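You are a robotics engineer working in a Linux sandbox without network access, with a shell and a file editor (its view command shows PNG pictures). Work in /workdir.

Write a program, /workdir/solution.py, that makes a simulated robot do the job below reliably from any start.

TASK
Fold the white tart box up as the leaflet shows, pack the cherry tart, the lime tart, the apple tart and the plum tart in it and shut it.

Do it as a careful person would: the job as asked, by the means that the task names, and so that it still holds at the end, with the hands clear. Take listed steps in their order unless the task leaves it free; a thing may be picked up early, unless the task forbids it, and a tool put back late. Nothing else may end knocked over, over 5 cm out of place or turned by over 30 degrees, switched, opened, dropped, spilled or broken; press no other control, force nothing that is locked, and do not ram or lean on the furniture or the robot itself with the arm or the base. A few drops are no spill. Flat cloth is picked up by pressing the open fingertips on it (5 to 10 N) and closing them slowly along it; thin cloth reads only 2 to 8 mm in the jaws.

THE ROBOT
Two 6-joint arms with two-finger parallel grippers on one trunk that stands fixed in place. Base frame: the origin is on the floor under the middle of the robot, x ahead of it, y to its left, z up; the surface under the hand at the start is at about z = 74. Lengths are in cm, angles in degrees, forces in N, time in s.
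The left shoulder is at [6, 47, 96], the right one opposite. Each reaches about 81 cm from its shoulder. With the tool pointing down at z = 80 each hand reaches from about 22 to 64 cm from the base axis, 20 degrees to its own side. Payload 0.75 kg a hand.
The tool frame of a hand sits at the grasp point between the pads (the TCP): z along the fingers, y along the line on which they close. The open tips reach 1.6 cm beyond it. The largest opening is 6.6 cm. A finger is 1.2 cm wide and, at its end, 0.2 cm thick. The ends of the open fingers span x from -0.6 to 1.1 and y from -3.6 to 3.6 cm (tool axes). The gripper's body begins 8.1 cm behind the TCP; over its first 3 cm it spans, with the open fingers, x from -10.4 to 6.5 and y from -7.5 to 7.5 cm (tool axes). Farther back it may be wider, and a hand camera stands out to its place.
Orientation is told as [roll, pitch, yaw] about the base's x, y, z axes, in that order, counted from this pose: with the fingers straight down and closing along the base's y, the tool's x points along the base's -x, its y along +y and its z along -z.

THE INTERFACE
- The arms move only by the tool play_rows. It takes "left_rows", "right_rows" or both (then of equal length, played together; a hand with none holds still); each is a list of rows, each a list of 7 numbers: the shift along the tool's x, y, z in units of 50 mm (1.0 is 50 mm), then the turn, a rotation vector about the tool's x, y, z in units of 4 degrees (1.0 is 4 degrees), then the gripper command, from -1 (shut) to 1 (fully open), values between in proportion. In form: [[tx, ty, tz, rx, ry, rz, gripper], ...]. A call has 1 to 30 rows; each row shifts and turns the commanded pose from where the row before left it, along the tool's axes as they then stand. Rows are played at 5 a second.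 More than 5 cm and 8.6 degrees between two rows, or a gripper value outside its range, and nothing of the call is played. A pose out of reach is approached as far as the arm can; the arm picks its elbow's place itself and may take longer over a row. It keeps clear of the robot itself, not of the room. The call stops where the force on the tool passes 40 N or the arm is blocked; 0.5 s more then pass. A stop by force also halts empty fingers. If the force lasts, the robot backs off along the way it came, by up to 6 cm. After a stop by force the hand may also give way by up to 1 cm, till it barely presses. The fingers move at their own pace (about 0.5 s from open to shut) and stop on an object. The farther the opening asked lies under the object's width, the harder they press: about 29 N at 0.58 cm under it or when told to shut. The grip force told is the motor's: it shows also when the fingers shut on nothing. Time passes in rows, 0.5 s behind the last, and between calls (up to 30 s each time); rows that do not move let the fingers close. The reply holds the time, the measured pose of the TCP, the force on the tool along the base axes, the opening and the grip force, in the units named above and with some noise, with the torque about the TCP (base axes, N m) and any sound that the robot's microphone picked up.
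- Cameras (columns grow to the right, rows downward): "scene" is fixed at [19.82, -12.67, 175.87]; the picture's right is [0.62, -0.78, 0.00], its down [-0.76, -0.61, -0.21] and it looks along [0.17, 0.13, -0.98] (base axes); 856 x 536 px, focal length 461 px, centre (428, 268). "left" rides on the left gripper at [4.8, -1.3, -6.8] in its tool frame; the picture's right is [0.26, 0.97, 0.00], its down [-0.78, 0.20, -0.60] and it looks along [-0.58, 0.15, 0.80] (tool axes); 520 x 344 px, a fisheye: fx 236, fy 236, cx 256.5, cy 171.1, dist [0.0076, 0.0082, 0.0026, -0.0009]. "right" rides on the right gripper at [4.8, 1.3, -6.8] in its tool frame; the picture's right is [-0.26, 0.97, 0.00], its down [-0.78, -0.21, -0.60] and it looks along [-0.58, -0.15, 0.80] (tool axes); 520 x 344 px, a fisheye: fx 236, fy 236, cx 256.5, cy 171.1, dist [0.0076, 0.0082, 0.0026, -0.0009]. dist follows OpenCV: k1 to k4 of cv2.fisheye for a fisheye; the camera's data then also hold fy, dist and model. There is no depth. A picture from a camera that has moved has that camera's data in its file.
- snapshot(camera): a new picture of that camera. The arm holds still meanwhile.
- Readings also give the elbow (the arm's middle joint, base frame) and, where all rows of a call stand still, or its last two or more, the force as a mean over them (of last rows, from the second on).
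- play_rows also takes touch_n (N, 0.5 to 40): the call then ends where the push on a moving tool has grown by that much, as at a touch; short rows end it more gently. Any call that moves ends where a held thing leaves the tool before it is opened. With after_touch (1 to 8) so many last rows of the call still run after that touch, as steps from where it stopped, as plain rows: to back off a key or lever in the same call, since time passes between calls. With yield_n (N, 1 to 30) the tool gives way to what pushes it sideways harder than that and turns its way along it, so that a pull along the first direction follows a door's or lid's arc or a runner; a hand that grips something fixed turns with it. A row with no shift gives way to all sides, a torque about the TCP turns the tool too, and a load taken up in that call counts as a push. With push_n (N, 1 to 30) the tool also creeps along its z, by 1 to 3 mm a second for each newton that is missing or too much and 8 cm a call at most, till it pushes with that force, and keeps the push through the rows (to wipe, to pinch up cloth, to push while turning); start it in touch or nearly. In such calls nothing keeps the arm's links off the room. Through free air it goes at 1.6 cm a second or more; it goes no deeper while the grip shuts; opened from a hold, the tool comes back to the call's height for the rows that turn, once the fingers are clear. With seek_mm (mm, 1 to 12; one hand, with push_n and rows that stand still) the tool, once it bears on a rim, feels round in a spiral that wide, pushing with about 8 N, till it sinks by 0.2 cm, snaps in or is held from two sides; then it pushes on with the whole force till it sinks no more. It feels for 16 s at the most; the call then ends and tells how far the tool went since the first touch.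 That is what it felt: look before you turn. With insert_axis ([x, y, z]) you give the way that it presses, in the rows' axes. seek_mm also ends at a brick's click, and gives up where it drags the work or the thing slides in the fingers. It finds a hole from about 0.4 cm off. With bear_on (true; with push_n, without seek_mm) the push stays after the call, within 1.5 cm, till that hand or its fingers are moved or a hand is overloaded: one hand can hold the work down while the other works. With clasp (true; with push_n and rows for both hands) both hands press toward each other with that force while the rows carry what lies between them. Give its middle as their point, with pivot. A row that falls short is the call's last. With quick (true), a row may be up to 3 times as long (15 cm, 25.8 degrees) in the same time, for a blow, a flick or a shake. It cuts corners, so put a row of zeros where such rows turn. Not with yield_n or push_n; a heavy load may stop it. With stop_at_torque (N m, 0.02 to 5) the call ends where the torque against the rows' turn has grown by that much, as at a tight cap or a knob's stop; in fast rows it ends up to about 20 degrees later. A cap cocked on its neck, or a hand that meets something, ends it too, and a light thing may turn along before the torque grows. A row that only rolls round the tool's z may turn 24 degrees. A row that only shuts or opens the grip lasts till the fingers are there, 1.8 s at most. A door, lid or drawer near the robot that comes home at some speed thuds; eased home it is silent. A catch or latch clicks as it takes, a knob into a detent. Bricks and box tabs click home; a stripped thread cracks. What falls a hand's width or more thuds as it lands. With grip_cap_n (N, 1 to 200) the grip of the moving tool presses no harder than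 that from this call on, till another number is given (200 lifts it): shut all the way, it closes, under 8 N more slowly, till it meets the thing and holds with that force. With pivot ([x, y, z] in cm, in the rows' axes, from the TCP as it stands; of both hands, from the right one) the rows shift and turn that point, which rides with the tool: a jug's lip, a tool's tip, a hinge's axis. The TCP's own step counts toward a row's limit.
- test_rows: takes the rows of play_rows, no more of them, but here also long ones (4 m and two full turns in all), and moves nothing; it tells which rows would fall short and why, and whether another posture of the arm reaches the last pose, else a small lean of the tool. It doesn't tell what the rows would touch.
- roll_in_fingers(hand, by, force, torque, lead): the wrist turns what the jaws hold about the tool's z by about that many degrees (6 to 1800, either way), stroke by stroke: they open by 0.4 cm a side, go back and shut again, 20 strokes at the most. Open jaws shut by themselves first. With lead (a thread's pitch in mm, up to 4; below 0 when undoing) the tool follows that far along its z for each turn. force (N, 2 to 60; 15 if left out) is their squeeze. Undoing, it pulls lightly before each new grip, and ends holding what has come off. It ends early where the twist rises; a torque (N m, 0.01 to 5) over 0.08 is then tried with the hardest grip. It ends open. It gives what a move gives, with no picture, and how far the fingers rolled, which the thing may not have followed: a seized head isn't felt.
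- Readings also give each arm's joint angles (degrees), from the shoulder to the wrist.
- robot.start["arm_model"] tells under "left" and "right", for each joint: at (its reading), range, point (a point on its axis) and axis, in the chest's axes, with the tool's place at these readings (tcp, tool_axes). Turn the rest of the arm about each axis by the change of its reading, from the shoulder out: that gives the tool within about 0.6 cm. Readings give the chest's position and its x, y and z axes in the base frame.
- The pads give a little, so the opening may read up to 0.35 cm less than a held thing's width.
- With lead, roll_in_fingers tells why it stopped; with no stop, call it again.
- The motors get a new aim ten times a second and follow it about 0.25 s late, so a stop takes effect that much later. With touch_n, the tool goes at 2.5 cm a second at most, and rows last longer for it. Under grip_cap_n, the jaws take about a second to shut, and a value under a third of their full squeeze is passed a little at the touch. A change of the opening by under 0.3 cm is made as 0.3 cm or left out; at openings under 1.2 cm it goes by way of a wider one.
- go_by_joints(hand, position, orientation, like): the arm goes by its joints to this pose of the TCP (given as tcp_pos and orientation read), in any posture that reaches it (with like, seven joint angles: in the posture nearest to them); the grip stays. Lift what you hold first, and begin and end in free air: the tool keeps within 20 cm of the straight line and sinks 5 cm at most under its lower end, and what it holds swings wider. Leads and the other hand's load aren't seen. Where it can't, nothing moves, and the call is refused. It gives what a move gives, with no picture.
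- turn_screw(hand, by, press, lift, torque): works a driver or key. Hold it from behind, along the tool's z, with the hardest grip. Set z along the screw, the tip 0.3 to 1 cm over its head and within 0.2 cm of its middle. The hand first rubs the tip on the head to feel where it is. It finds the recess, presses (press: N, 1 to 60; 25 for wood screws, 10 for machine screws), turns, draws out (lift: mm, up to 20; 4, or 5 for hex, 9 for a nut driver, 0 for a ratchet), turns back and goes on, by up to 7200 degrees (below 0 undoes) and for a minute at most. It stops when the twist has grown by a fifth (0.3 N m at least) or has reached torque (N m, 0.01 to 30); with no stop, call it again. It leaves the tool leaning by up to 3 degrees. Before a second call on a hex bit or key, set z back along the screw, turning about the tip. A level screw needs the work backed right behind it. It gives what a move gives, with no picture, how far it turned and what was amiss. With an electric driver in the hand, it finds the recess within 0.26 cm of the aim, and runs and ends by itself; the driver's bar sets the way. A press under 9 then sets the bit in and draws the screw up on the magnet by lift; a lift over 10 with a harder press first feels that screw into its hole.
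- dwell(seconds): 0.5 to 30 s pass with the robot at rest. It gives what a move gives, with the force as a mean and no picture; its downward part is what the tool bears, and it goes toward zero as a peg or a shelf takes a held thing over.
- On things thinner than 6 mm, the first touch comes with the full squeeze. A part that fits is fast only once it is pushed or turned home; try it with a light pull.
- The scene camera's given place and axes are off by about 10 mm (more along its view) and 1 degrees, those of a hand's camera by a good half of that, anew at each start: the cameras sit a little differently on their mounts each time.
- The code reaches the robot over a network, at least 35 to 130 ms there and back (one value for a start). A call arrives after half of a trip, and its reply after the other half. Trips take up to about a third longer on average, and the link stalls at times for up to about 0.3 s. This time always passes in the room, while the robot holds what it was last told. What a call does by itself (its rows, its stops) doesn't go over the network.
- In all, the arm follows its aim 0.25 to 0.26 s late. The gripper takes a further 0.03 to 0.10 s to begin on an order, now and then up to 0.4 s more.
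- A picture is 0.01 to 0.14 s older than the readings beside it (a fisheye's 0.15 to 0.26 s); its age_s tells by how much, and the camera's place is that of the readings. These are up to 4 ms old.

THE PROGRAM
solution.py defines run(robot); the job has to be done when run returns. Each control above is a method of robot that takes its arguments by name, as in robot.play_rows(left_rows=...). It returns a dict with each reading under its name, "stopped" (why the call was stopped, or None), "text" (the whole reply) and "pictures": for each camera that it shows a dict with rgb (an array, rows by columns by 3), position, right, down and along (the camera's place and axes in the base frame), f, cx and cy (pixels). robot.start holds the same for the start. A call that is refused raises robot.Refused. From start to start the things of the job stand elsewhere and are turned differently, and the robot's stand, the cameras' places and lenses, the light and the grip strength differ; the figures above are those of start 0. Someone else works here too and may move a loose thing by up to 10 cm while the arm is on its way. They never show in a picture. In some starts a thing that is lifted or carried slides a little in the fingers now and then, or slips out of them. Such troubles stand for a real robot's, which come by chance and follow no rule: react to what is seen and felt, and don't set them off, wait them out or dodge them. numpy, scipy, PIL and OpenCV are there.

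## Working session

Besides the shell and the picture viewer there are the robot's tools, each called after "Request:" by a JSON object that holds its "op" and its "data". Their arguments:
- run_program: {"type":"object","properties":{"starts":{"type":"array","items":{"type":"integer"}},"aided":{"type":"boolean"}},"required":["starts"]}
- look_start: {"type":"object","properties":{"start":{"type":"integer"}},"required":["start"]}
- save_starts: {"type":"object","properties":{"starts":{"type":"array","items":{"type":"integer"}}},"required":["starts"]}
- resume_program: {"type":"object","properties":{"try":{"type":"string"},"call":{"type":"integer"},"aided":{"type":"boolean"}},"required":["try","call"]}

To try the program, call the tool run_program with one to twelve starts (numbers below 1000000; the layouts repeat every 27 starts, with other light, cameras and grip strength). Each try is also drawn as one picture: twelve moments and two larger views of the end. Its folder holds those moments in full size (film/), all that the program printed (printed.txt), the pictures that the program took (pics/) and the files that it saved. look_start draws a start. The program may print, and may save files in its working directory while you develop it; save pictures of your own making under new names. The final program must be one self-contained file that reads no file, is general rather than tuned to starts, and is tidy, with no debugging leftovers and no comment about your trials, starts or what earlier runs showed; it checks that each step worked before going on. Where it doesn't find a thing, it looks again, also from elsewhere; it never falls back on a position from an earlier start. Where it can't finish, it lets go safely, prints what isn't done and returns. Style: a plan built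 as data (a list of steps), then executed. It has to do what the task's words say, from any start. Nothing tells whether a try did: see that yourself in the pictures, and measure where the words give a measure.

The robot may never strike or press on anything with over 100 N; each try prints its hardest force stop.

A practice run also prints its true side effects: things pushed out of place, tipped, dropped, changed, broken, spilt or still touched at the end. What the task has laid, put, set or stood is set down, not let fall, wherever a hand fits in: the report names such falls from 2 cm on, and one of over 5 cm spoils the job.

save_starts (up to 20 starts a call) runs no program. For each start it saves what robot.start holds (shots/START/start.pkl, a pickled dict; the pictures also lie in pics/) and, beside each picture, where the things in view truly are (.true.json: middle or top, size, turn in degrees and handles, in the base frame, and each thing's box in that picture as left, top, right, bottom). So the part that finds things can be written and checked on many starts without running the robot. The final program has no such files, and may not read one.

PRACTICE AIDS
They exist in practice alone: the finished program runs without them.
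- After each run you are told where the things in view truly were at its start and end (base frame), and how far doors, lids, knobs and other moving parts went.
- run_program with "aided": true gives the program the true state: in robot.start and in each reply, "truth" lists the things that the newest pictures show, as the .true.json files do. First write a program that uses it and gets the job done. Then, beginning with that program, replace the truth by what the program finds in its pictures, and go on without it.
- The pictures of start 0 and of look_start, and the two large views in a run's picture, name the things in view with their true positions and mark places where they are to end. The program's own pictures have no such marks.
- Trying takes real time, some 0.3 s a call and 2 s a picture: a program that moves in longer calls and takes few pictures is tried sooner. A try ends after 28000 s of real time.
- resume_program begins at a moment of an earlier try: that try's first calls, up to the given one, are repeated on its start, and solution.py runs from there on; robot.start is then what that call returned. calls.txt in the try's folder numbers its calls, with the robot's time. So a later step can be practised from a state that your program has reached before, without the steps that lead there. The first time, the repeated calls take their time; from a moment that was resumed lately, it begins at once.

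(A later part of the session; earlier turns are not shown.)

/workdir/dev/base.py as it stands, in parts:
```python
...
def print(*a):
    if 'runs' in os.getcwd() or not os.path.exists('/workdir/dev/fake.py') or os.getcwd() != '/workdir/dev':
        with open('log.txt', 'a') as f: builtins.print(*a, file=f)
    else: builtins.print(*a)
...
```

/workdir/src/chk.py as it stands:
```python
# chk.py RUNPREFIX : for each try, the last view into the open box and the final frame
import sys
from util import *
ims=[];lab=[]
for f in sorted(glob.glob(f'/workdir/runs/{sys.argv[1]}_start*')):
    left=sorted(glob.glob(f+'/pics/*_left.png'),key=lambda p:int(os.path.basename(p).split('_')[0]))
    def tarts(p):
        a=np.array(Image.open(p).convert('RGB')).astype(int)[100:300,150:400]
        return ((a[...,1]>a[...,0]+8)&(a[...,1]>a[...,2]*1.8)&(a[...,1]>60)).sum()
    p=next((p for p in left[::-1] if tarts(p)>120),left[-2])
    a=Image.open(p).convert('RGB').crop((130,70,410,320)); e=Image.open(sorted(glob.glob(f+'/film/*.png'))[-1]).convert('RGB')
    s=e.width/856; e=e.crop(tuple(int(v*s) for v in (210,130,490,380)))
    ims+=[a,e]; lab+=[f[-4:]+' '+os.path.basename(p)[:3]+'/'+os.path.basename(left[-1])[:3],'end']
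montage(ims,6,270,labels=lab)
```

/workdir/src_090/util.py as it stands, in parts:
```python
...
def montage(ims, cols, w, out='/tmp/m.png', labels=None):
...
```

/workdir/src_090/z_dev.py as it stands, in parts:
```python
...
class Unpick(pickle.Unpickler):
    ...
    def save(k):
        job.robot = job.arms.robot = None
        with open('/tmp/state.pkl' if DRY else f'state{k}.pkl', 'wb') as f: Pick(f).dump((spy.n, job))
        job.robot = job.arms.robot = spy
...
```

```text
truly, at the start (base frame, cm): white tart box middle [46.6, 4.0, 74.1], turned 151.0 degrees; cherry tart middle [38.6, 31.7, 74.9], turned 84.0 degrees; white tart box inside top [46.5, 3.9, 74.3], turned 151.0 degrees; lime tart middle [44.7, -29.5, 74.9], turned 171.0 degrees; apple tart middle [54.4, 30.4, 74.9], turned 172.0 degrees; plum tart middle [71.9, -29.2, 74.9], turned 160.0 degrees; white tart box lid middle [36.4, -14.3, 74.1], turned to -0.0 degrees (shut 90.0, open 0.0); white tart box right lid wing middle [27.8, -9.8, 74.1], turned to 0.0 degrees (shut 90.0, open 0.0); white tart box back wall middle [41.4, -5.3, 74.1], turned to -0.0 degrees (shut 90.0, open 0.0); white tart box right back ear middle [32.1, -0.1, 74.1], turned to 0.0 degrees (shut 90.0, open 0.0); white tart box lid flap middle [31.6, -22.7, 74.1], turned to 0.0 degrees (shut 90.0, open 0.0); white tart box left lid wing middle [44.7, -19.3, 74.1], turned to 0.0 degrees (shut 90.0, open 0.0); white tart box right front ear middle [42.5, 18.6, 74.1], turned to -0.0 degrees (shut 90.0, open 0.0); white tart box left back ear middle [50.7, -10.5, 74.1], turned to 0.0 degrees (shut 90.0, open 0.0); white tart box right side middle [37.3, 9.2, 74.1], turned to -0.0 degrees (shut 90.0, open 0.0); white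 tart box front wall middle [51.8, 13.4, 74.1], turned to -0.0 degrees (shut 90.0, open 0.0)
truly, at the end (base frame, cm): white tart box wall top middle [40.0, 10.8, 79.2], turned to 90.6 degrees (shut 90.0, open 0.0); white tart box front wall middle [40.0, 11.1, 76.7], turned to 89.4 degrees (shut 90.0, open 0.0); white tart box inner wall middle [40.0, 10.4, 76.7], turned to 88.6 degrees (shut 90.0, open 0.0); white tart box lid middle [40.2, 2.3, 79.0], turned to 93.8 degrees (shut 90.0, open 0.0); white tart box right side middle [32.0, 2.8, 76.7], turned to 89.7 degrees (shut 90.0, open 0.0); white tart box left side middle [48.3, 3.1, 76.7], turned to 89.6 degrees (shut 90.0, open 0.0); white tart box back wall middle [40.3, -5.3, 76.7], turned to 87.8 degrees (shut 90.0, open 0.0); hand wheel middle [40.3, 44.8, 75.7], turned -90.0 degrees; drain bung middle [51.8, 42.0, 77.1], turned -90.0 degrees; spindle holder middle [54.8, 42.0, 75.2], turned -90.0 degrees; press spindle middle [57.8, 42.0, 78.3], turned -90.0 degrees; pressing plate middle [54.8, 53.0, 79.5], turned -90.0 degrees; basket handle middle [60.0, -46.8, 80.6], turned 0.0 degrees; tart box leaflet middle [79.4, 8.7, 87.3], turned -87.0 degrees; basket handle middle [60.0, -51.2, 80.6], turned 0.0 degrees
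truly, parts that move: white tart box lid turns from 90 (shut) to 0 (open) degrees: -0 at the start, -0.3 to 93.8 on the way, 93.8 at the end; white tart box right lid wing turns from 90 (shut) to 0 (open) degrees: 0 at the start, 0 to 160.5 on the way, 89.9 at the end; white tart box back wall turns from 90 (shut) to 0 (open) degrees: -0 at the start, -1.2 to 90.6 on the way, 87.8 at the end; white tart box right back ear turns from 90 (shut) to 0 (open) degrees: 0 at the start, -21.1 to 172 on the way, 91.4 at the end; white tart box lid flap turns from 90 (shut) to 0 (open) degrees: 0 at the start, 0 to 120.6 on the way, 86 at the end; white tart box left lid wing turns from 90 (shut) to 0 (open) degrees: 0 at the start, 0 to 158.9 on the way, 88 at the end; white tart box right front ear turns from 90 (shut) to 0 (open) degrees: -0 at the start, -21.1 to 172 on the way, 89.6 at the end; white tart box left back ear turns from 90 (shut) to 0 (open) degrees: 0 at the start, -10.5 to 172 on the way, 91.2 at the end
Trying again to fold up the near side: stopped in row 9 (left hand): the force on the tool passed its limit at 44 N (the readings are from after the stop); the commanded pose is now the measured one
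The box is folded, packed and shut.
```

```bash
cd /workdir/src; python3 chk.py 091; cmp ../solution.py ../final_090.py && cmp ../solution.py ../runs/091_start1263/solution.py && echo same; cat ../runs/09[01]_start*/printed.txt | sort | uniq -c | cut -c1-150
```

```text
(1620, 964)
same
     24 The box is folded, packed and shut.
      1 Trying again to fold up the near side: stopped in row 4 (left hand): the force on the tool passed its limit at 40 N (the readings are from aft
      1 Trying again to fold up the near side: stopped in row 9 (left hand): the force on the tool passed its limit at 44 N (the readings are from aft
      1 Trying again to fold up the near side: the box is not to be seen as it should be
      2 Trying again to pack the cherry tart: the cherry tart is not under the hand
      2 Trying again to pack the lime tart: the lime tart is not under the hand
```

View /tmp/m.png

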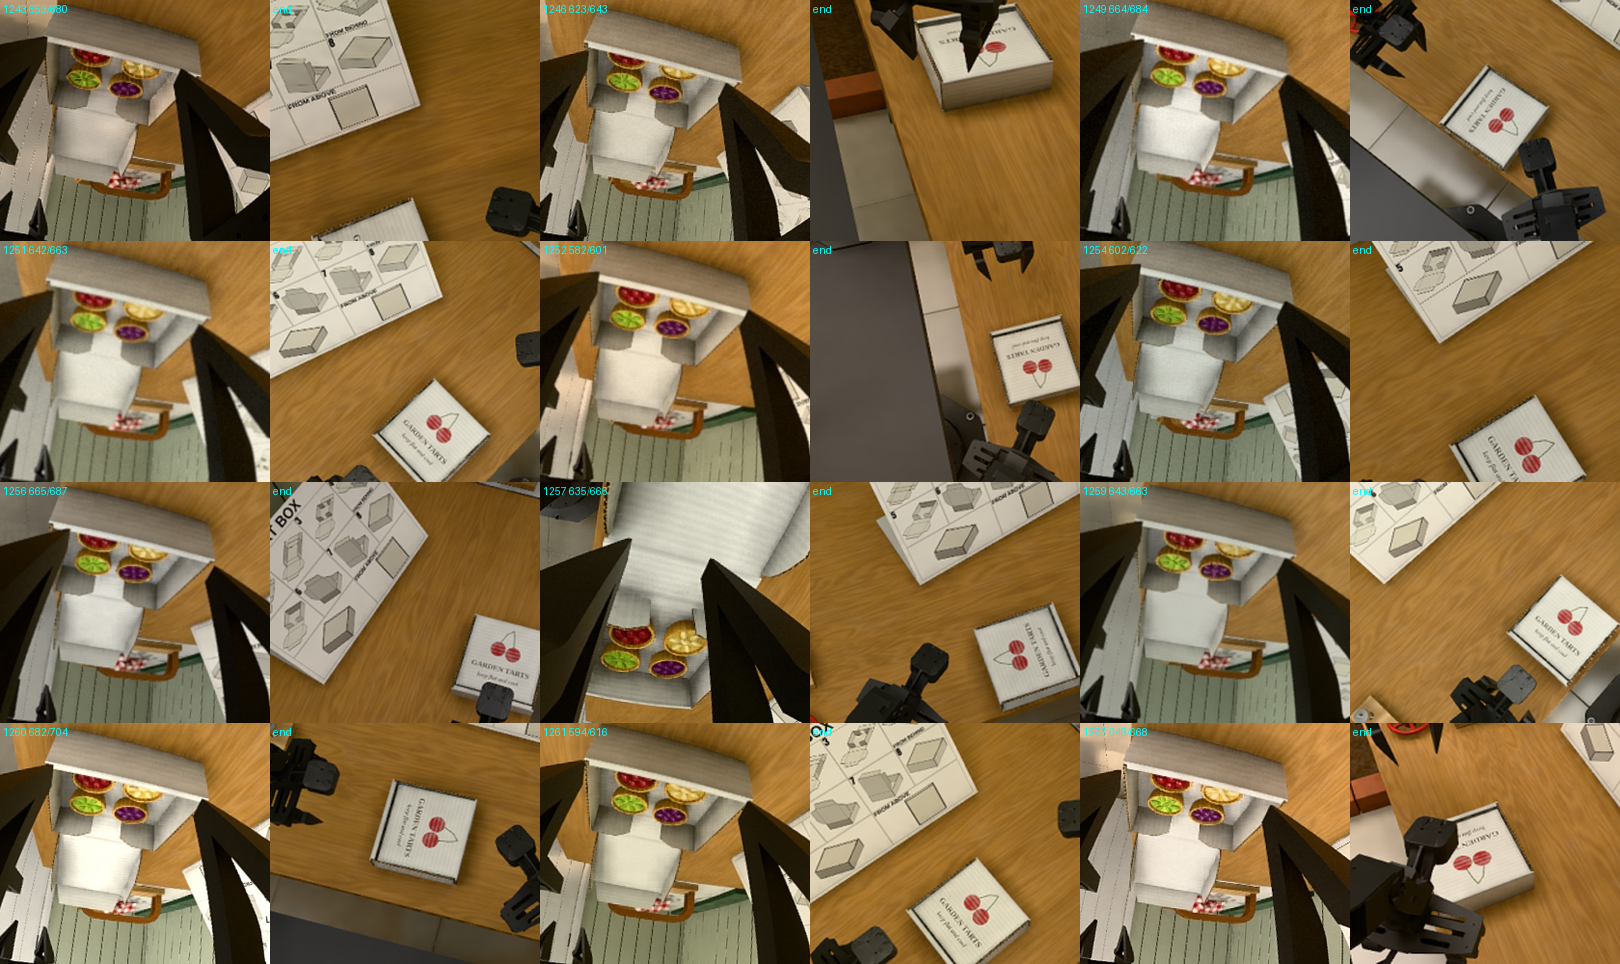

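```bash
cd /workdir/src; cat > chk2.py <<'E'
from util import *
import re
def calls(run): return [l.split() for l in open(f'/workdir/runs/{run}/calls.txt') if l[0].isdigit()]
for run in ('091_start1260','091_start1251','091_start1263'):
    C=calls(run); gb=[(c[0],c[1]) for c in C if c[3]=='go_by_joints' and 20<int(c[0])<260]
    print(run,'anchors',gb)
    print('  scene pics',[os.path.basename(p) for p in sorted(glob.glob(f'/workdir/runs/{run}/pics/*scene.png'))])
E
python3 chk2.py; head -3 ../runs/091_start1251/calls.txt; ls ../runs/091_start1260/film
```

```text
091_start1260 anchors [('89', '133.0'), ('98', '145.0'), ('102', '152.0'), ('104', '157.0'), ('174', '273.7'), ('180', '283.5')]
  scene pics ['000_scene.png', '001_scene.png', '022_scene.png', '026_scene.png', '030_scene.png', '112_scene.png', '132_scene.png']
091_start1251 anchors [('111', '151.8'), ('113', '154.9'), ('245', '354.4'), ('251', '360.3')]
  scene pics ['000_scene.png', '001_scene.png', '022_scene.png', '026_scene.png', '030_scene.png', '141_scene.png']
091_start1263 anchors [('107', '151.3'), ('109', '154.6'), ('234', '344.8'), ('254', '372.6')]
  scene pics ['000_scene.png', '001_scene.png', '022_scene.png', '026_scene.png', '030_scene.png']
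1 0.1 s snapshot
2 0.2 s snapshot
3 0.3 s snapshot
00_0s.png
01_24s.png
02_72s.png
03_119s.png
04_178s.png
05_248s.png
06_382s.png
07_533s.png
08_658s.png
09_771s.png
10_952s.png
11_1083s.png
```

Request:
{"op": "run_program", "data": {"starts": [1264,1266,1268]}}

```text
start 1264: the program ran to its end; ended at 944 s after 582 calls; force stops 0; side effects: none; picture: runs/092_start1264/film.png
truly, at the start (base frame, cm): white tart box middle [46.3, 5.7, 74.1], turned 170.0 degrees; cherry tart middle [41.0, 32.1, 74.9], turned 102.0 degrees; white tart box inside top [46.3, 5.5, 74.3], turned 170.0 degrees; lime tart middle [35.1, -39.2, 74.9], turned 178.0 degrees; apple tart middle [66.5, 24.3, 74.9], turned 15.0 degrees; plum tart middle [37.0, -30.1, 74.9], turned 27.0 degrees; white tart box right lid wing middle [33.2, -13.6, 74.1], turned to 0.0 degrees (shut 90.0, open 0.0); white tart box right back ear middle [34.0, -3.0, 74.1], turned to 0.0 degrees (shut 90.0, open 0.0); white tart box lid middle [42.7, -14.9, 74.1], turned to 0.0 degrees (shut 90.0, open 0.0); white tart box back wall middle [44.5, -4.9, 74.1], turned to -0.0 degrees (shut 90.0, open 0.0); white tart box lid flap middle [41.1, -24.5, 74.1], turned to 0.0 degrees (shut 90.0, open 0.0); white tart box left lid wing middle [52.2, -16.9, 74.1], turned to 0.0 degrees (shut 90.0, open 0.0); white tart box right side middle [35.8, 7.5, 74.1], turned to -0.0 degrees (shut 90.0, open 0.0); white tart box right front ear middle [37.6, 18.1, 74.1], turned to -0.0 degrees (shut 90.0, open 0.0); white tart box left back ear middle [55.0, -6.7, 74.1], turned to 0.0 degrees (shut 90.0, open 0.0); white tart box front wall middle [48.2, 16.2, 74.1], turned to -0.0 degrees (shut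 90.0, open 0.0)
truly, at the end (base frame, cm): white tart box inside top [39.7, 2.1, 74.3], turned -179.0 degrees; white tart box wall top middle [39.6, 10.1, 79.3], turned to 89.0 degrees (shut 90.0, open 0.0); white tart box front wall middle [39.6, 10.5, 76.7], turned to 89.4 degrees (shut 90.0, open 0.0); white tart box inner wall middle [39.6, 9.7, 76.7], turned to 90.2 degrees (shut 90.0, open 0.0); white tart box lid middle [39.7, 1.6, 79.0], turned to 94.3 degrees (shut 90.0, open 0.0); white tart box right side middle [31.5, 2.2, 76.7], turned to 89.5 degrees (shut 90.0, open 0.0); white tart box right lid wing middle [31.9, 1.7, 77.0], turned to 88.3 degrees (shut 90.0, open 0.0); white tart box left side middle [47.8, 2.4, 76.7], turned to 89.5 degrees (shut 90.0, open 0.0); white tart box back wall middle [39.8, -6.0, 76.7], turned to 87.6 degrees (shut 90.0, open 0.0); hand wheel middle [40.3, 44.8, 75.7], turned -90.0 degrees; drain bung middle [51.8, 42.0, 77.1], turned -90.0 degrees; spindle holder middle [54.8, 42.0, 75.2], turned -90.0 degrees; press spindle middle [57.8, 42.0, 78.3], turned -90.0 degrees; thumb nut middle [44.3, 55.5, 74.7], turned -90.0 degrees; pressing plate middle [54.8, 53.0, 79.5], turned -90.0 degrees; basket handle middle [60.0, -46.8, 80.6], turned 0.0 degrees
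truly, parts that move: white tart box right lid wing turns from 90 (shut) to 0 (open) degrees: 0 at the start, 0 to 158.8 on the way, 88.3 at the end; white tart box right back ear turns from 90 (shut) to 0 (open) degrees: 0 at the start, -18.4 to 172 on the way, 89.5 at the end; white tart box lid turns from 90 (shut) to 0 (open) degrees: 0 at the start, -0.8 to 94.3 on the way, 94.3 at the end; white tart box back wall turns from 90 (shut) to 0 (open) degrees: -0 at the start, -1.2 to 90.6 on the way, 87.6 at the end; white tart box lid flap turns from 90 (shut) to 0 (open) degrees: 0 at the start, 0 to 109.4 on the way, 85.5 at the end; white tart box left lid wing turns from 90 (shut) to 0 (open) degrees: 0 at the start, 0 to 159.2 on the way, 91.1 at the end; white tart box right side turns from 90 (shut) to 0 (open) degrees: -0 at the start, -0 to 143 on the way, 89.5 at the end; white tart box right front ear turns from 90 (shut) to 0 (open) degrees: -0 at the start, -18.5 to 172 on the way, 89.6 at the end
Trying again to pack the lime tart: the lime tart is not under the hand
The box is folded, packed and shut.

start 1266: the program ran to its end; ended at 968 s after 606 calls; force stops 0; side effects: none; picture: runs/092_start1266/film.png
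truly, at the start (base frame, cm): white tart box middle [39.7, 4.5, 74.1], turned -155.0 degrees; cherry tart middle [34.2, 31.8, 74.9], turned 40.0 degrees; white tart box inside top [39.8, 4.4, 74.3], turned -155.0 degrees; lime tart middle [38.3, -34.2, 74.9], turned 37.0 degrees; apple tart middle [58.3, 23.2, 74.9], turned 109.0 degrees; plum tart middle [50.5, -33.8, 74.9], turned 125.0 degrees; white tart box front wall middle [35.2, 14.3, 74.1], turned to -0.0 degrees (shut 90.0, open 0.0); white tart box wall top middle [34.0, 16.9, 74.1], turned to -0.0 degrees (shut 90.0, open 0.0); white tart box inner wall middle [32.8, 19.5, 74.1], turned to -0.0 degrees (shut 90.0, open 0.0); white tart box right front ear middle [25.5, 9.8, 74.1], turned to -0.0 degrees (shut 90.0, open 0.0); white tart box right side middle [30.0, 0.0, 74.1], turned to -0.0 degrees (shut 90.0, open 0.0); white tart box left front ear middle [44.9, 18.8, 74.1], turned to -0.0 degrees (shut 90.0, open 0.0); white tart box left side middle [49.5, 9.0, 74.1], turned to -0.0 degrees (shut 90.0, open 0.0); white tart box right back ear middle [34.5, -9.7, 74.1], turned to 0.0 degrees (shut 90.0, open 0.0); white tart box right lid wing middle [39.9, -18.8, 74.1], turned to 0.0 degrees (shut 90.0, open 0.0); white tart box back wall middle [44.2, -5.2, 74.1], turned to -0.0 degrees (shut 90.0, open 0.0)
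truly, at the end (base frame, cm): white tart box wall top middle [40.0, 9.9, 79.3], turned to 87.8 degrees (shut 90.0, open 0.0); white tart box front wall middle [40.0, 10.2, 76.7], turned to 89.4 degrees (shut 90.0, open 0.0); white tart box inner wall middle [40.0, 9.5, 76.8], turned to 91.4 degrees (shut 90.0, open 0.0); white tart box lid middle [39.9, 1.4, 79.0], turned to 94.2 degrees (shut 90.0, open 0.0); white tart box right side middle [31.7, 2.1, 76.7], turned to 89.6 degrees (shut 90.0, open 0.0); white tart box right lid wing middle [32.1, 1.7, 77.0], turned to 88.4 degrees (shut 90.0, open 0.0); white tart box left side middle [48.1, 2.0, 76.7], turned to 89.6 degrees (shut 90.0, open 0.0); white tart box back wall middle [39.8, -6.2, 76.7], turned to 87.9 degrees (shut 90.0, open 0.0); press spindle middle [52.8, 42.0, 78.3], turned -90.0 degrees; spindle holder middle [49.8, 42.0, 75.2], turned -90.0 degrees; hand wheel middle [35.3, 44.8, 75.7], turned -90.0 degrees; pressing plate middle [49.8, 53.0, 79.5], turned -90.0 degrees; basket handle middle [55.0, -46.8, 80.6], turned 0.0 degrees; thumb nut middle [32.3, 55.5, 74.7], turned -90.0 degrees; basket handle middle [55.0, -51.2, 80.6], turned 0.0 degrees; handle holder middle [55.0, -49.0, 75.1], turned 0.0 degrees
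truly, parts that move: white tart box front wall turns from 90 (shut) to 0 (open) degrees: -0 at the start, -0.2 to 90.7 on the way, 89.4 at the end; white tart box wall top turns from 90 (shut) to 0 (open) degrees: -0 at the start, -0 to 88.4 on the way, 87.8 at the end; white tart box inner wall turns from 90 (shut) to 0 (open) degrees: -0 at the start, -0 to 122.8 on the way, 91.4 at the end; white tart box right front ear turns from 90 (shut) to 0 (open) degrees: -0 at the start, -27.7 to 172 on the way, 89.6 at the end; white tart box right side turns from 90 (shut) to 0 (open) degrees: -0 at the start, -0 to 146.4 on the way, 89.6 at the end; white tart box left front ear turns from 90 (shut) to 0 (open) degrees: -0 at the start, -14 to 172 on the way, 89.6 at the end; white tart box left side turns from 90 (shut) to 0 (open) degrees: -0 at the start, -0 to 141.3 on the way, 89.6 at the end; white tart box right back ear turns from 90 (shut) to 0 (open) degrees: 0 at the start, -27.7 to 172 on the way, 89.7 at the end
The box is folded, packed and shut.

start 1268: the program ran to its end; ended at 948 s after 594 calls; force stops 1, the hardest at 40 N; side effects: none; picture: runs/092_start1268/film.png
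truly, at the start (base frame, cm): white tart box middle [41.9, -0.5, 74.1], turned 158.0 degrees; cherry tart middle [40.4, 25.7, 74.9], turned 100.0 degrees; white tart box inside top [41.8, -0.6, 74.3], turned 158.0 degrees; lime tart middle [38.1, -38.6, 74.9], turned -127.0 degrees; apple tart middle [48.7, 24.2, 74.9], turned 91.0 degrees; plum tart middle [47.0, -37.2, 74.9], turned 24.0 degrees; white tart box right front ear middle [36.0, 13.5, 74.1], turned to -0.0 degrees (shut 90.0, open 0.0); white tart box right side middle [31.9, 3.6, 74.1], turned to -0.0 degrees (shut 90.0, open 0.0); white tart box lid middle [34.0, -19.8, 74.1], turned to 0.0 degrees (shut 90.0, open 0.0); white tart box right lid wing middle [24.9, -16.5, 74.1], turned to 0.0 degrees (shut 90.0, open 0.0); white tart box front wall middle [45.9, 9.5, 74.1], turned to -0.0 degrees (shut 90.0, open 0.0); white tart box wall top middle [47.0, 12.1, 74.1], turned to -0.0 degrees (shut 90.0, open 0.0); white tart box back wall middle [37.8, -10.4, 74.1], turned to -0.0 degrees (shut 90.0, open 0.0); white tart box inner wall middle [48.1, 14.8, 74.1], turned to -0.0 degrees (shut 90.0, open 0.0); white tart box right back ear middle [27.9, -6.3, 74.1], turned to 0.0 degrees (shut 90.0, open 0.0); white tart box lid flap middle [30.3, -28.9, 74.1], turned to 0.0 degrees (shut 90.0, open 0.0)
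truly, at the end (base frame, cm): white tart box inside top [39.8, 2.1, 74.3], turned 180.0 degrees; white tart box wall top middle [39.8, 10.1, 79.3], turned to 88.9 degrees (shut 90.0, open 0.0); white tart box front wall middle [39.8, 10.4, 76.7], turned to 89.4 degrees (shut 90.0, open 0.0); white tart box inner wall middle [39.8, 9.7, 76.7], turned to 90.3 degrees (shut 90.0, open 0.0); white tart box lid middle [39.8, 1.6, 79.0], turned to 93.9 degrees (shut 90.0, open 0.0); white tart box right side middle [31.7, 2.3, 76.7], turned to 89.6 degrees (shut 90.0, open 0.0); white tart box right lid wing middle [32.1, 1.8, 77.0], turned to 89.3 degrees (shut 90.0, open 0.0); drain bung middle [46.8, 37.0, 77.1], turned -90.0 degrees; white tart box left side middle [48.0, 2.2, 76.7], turned to 89.6 degrees (shut 90.0, open 0.0); hand wheel middle [35.3, 39.8, 75.7], turned -90.0 degrees; press spindle middle [52.8, 37.0, 78.3], turned -90.0 degrees; spindle holder middle [49.8, 37.0, 75.2], turned -90.0 degrees; white tart box back wall middle [39.8, -6.0, 76.7], turned to 87.9 degrees (shut 90.0, open 0.0); pressing plate middle [49.8, 48.0, 79.5], turned -90.0 degrees; basket handle middle [55.0, -51.8, 80.6], turned 0.0 degrees
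truly, parts that move: white tart box right front ear turns from 90 (shut) to 0 (open) degrees: -0 at the start, -53.2 to 172 on the way, 89.6 at the end; white tart box right side turns from 90 (shut) to 0 (open) degrees: -0 at the start, -0 to 153.4 on the way, 89.6 at the end; white tart box lid turns from 90 (shut) to 0 (open) degrees: 0 at the start, -1.3 to 93.9 on the way, 93.9 at the end; white tart box right lid wing turns from 90 (shut) to 0 (open) degrees: 0 at the start, 0 to 159.8 on the way, 89.3 at the end; white tart box front wall turns from 90 (shut) to 0 (open) degrees: -0 at the start, -0.2 to 90.8 on the way, 89.4 at the end; white tart box wall top turns from 90 (shut) to 0 (open) degrees: -0 at the start, -0 to 90 on the way, 88.9 at the end; white tart box back wall turns from 90 (shut) to 0 (open) degrees: -0 at the start, -1.2 to 90.6 on the way, 87.9 at the end; white tart box inner wall turns from 90 (shut) to 0 (open) degrees: -0 at the start, -0 to 124.1 on the way, 90.3 at the end
Trying again to fold up the near side: stopped in row 6 (left hand): the force on the tool passed its limit at 40 N (the readings are from after the stop); the commanded pose is now the measured one
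The box is folded, packed and shut.
```

```bash
cd /workdir/src; python3 chk.py 092; cp /tmp/m.png /tmp/m1.png; cat > chk3.py <<'E'
from util import *
ims=[];lab=[]
for run,ns in (('091_start1260',(109,110,111,112)),):
    for p in sorted(glob.glob(f'/workdir/runs/{run}/pics/*.png')):
        n=int(os.path.basename(p).split('_')[0])
        if 107<=n<=112: ims.append(Image.open(p).convert('RGB')); lab.append(run[-4:]+' '+os.path.basename(p))
montage(ims[-4:],4,405,labels=lab[-4:])
a,b=Image.open('/tmp/m1.png'),Image.open('/tmp/m.png'); M=Image.new('RGB',(1620,a.height+b.height)); M.paste(a,(0,0)); M.paste(b,(0,a.height)); M.save('/tmp/m.png')
E
python3 chk3.py; cmp ../solution.py ../runs/092_start1268/solution.py && echo same; grep -n -i -E "start [0-9]|trial|earlier run|debug|open\(|pickle|truth" ../solution.py | head
```

```text
(1620, 241)
(1620, 267)
same
734:    trials = [box.but(fold) for fold in folds]
735:    scores = np.zeros(len(trials))
736:    corners = np.vstack([SLABS[panel].points[::4] @ R.T + t for trial in trials[::3] + trials[-1:]
737:                         for panel, (R, t) in trial.frames.items() if panel in moving])
750:        for k, trial in enumerate(trials):
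751:            depth, white = trial.trace(view.at, rays, moving)
753:            scores[k] += CUT_WORTH * view.along_cuts(trial, moving, edge)
754:    return trials[scores.argmax()]
```

View /tmp/m.png

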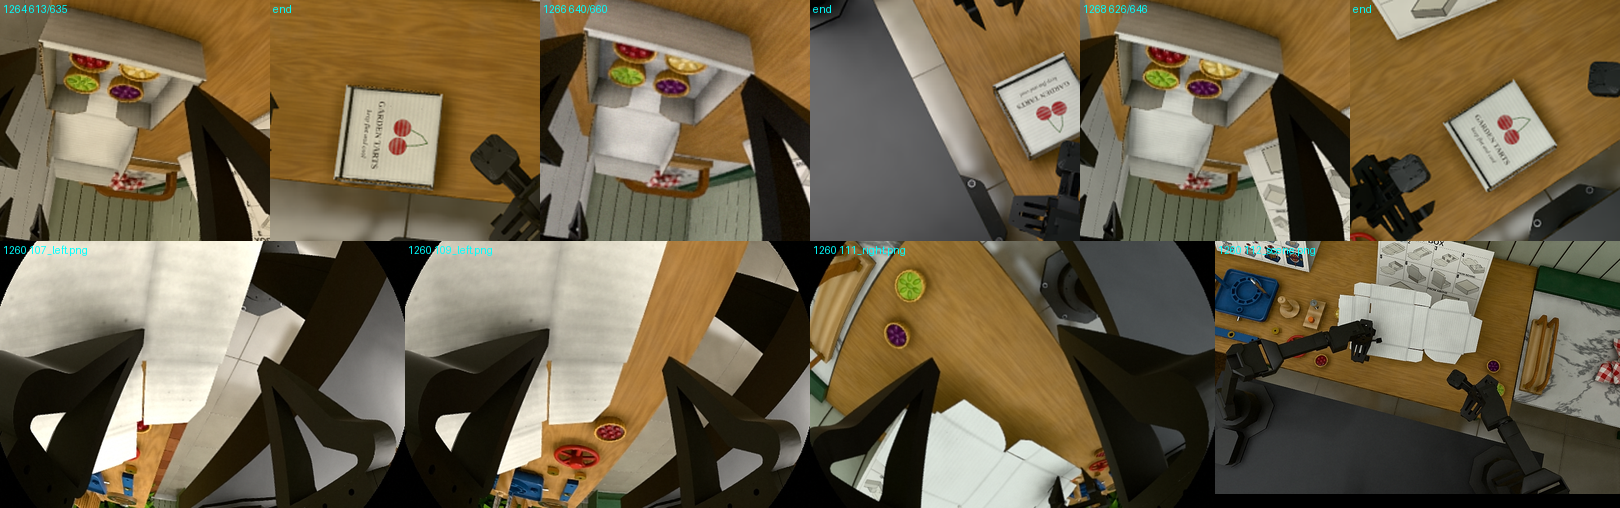

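```bash
cd /workdir && cmp solution.py final_090.py && cmp solution.py runs/092_start1268/solution.py && echo identical && python3 -m py_compile solution.py && wc -l solution.py && grep -nE "open\(|truth|pickle|imwrite|\.save\(|np\.load|debug|DEBUG|TODO" solution.py; echo "grep done"; ls -d runs/09[012]_* | wc -l; for d in runs/09[012]_*; do cmp -s solution.py $d/solution.py || echo "differs $d"; done
```

```text
identical
1903 solution.py
grep done
27
```

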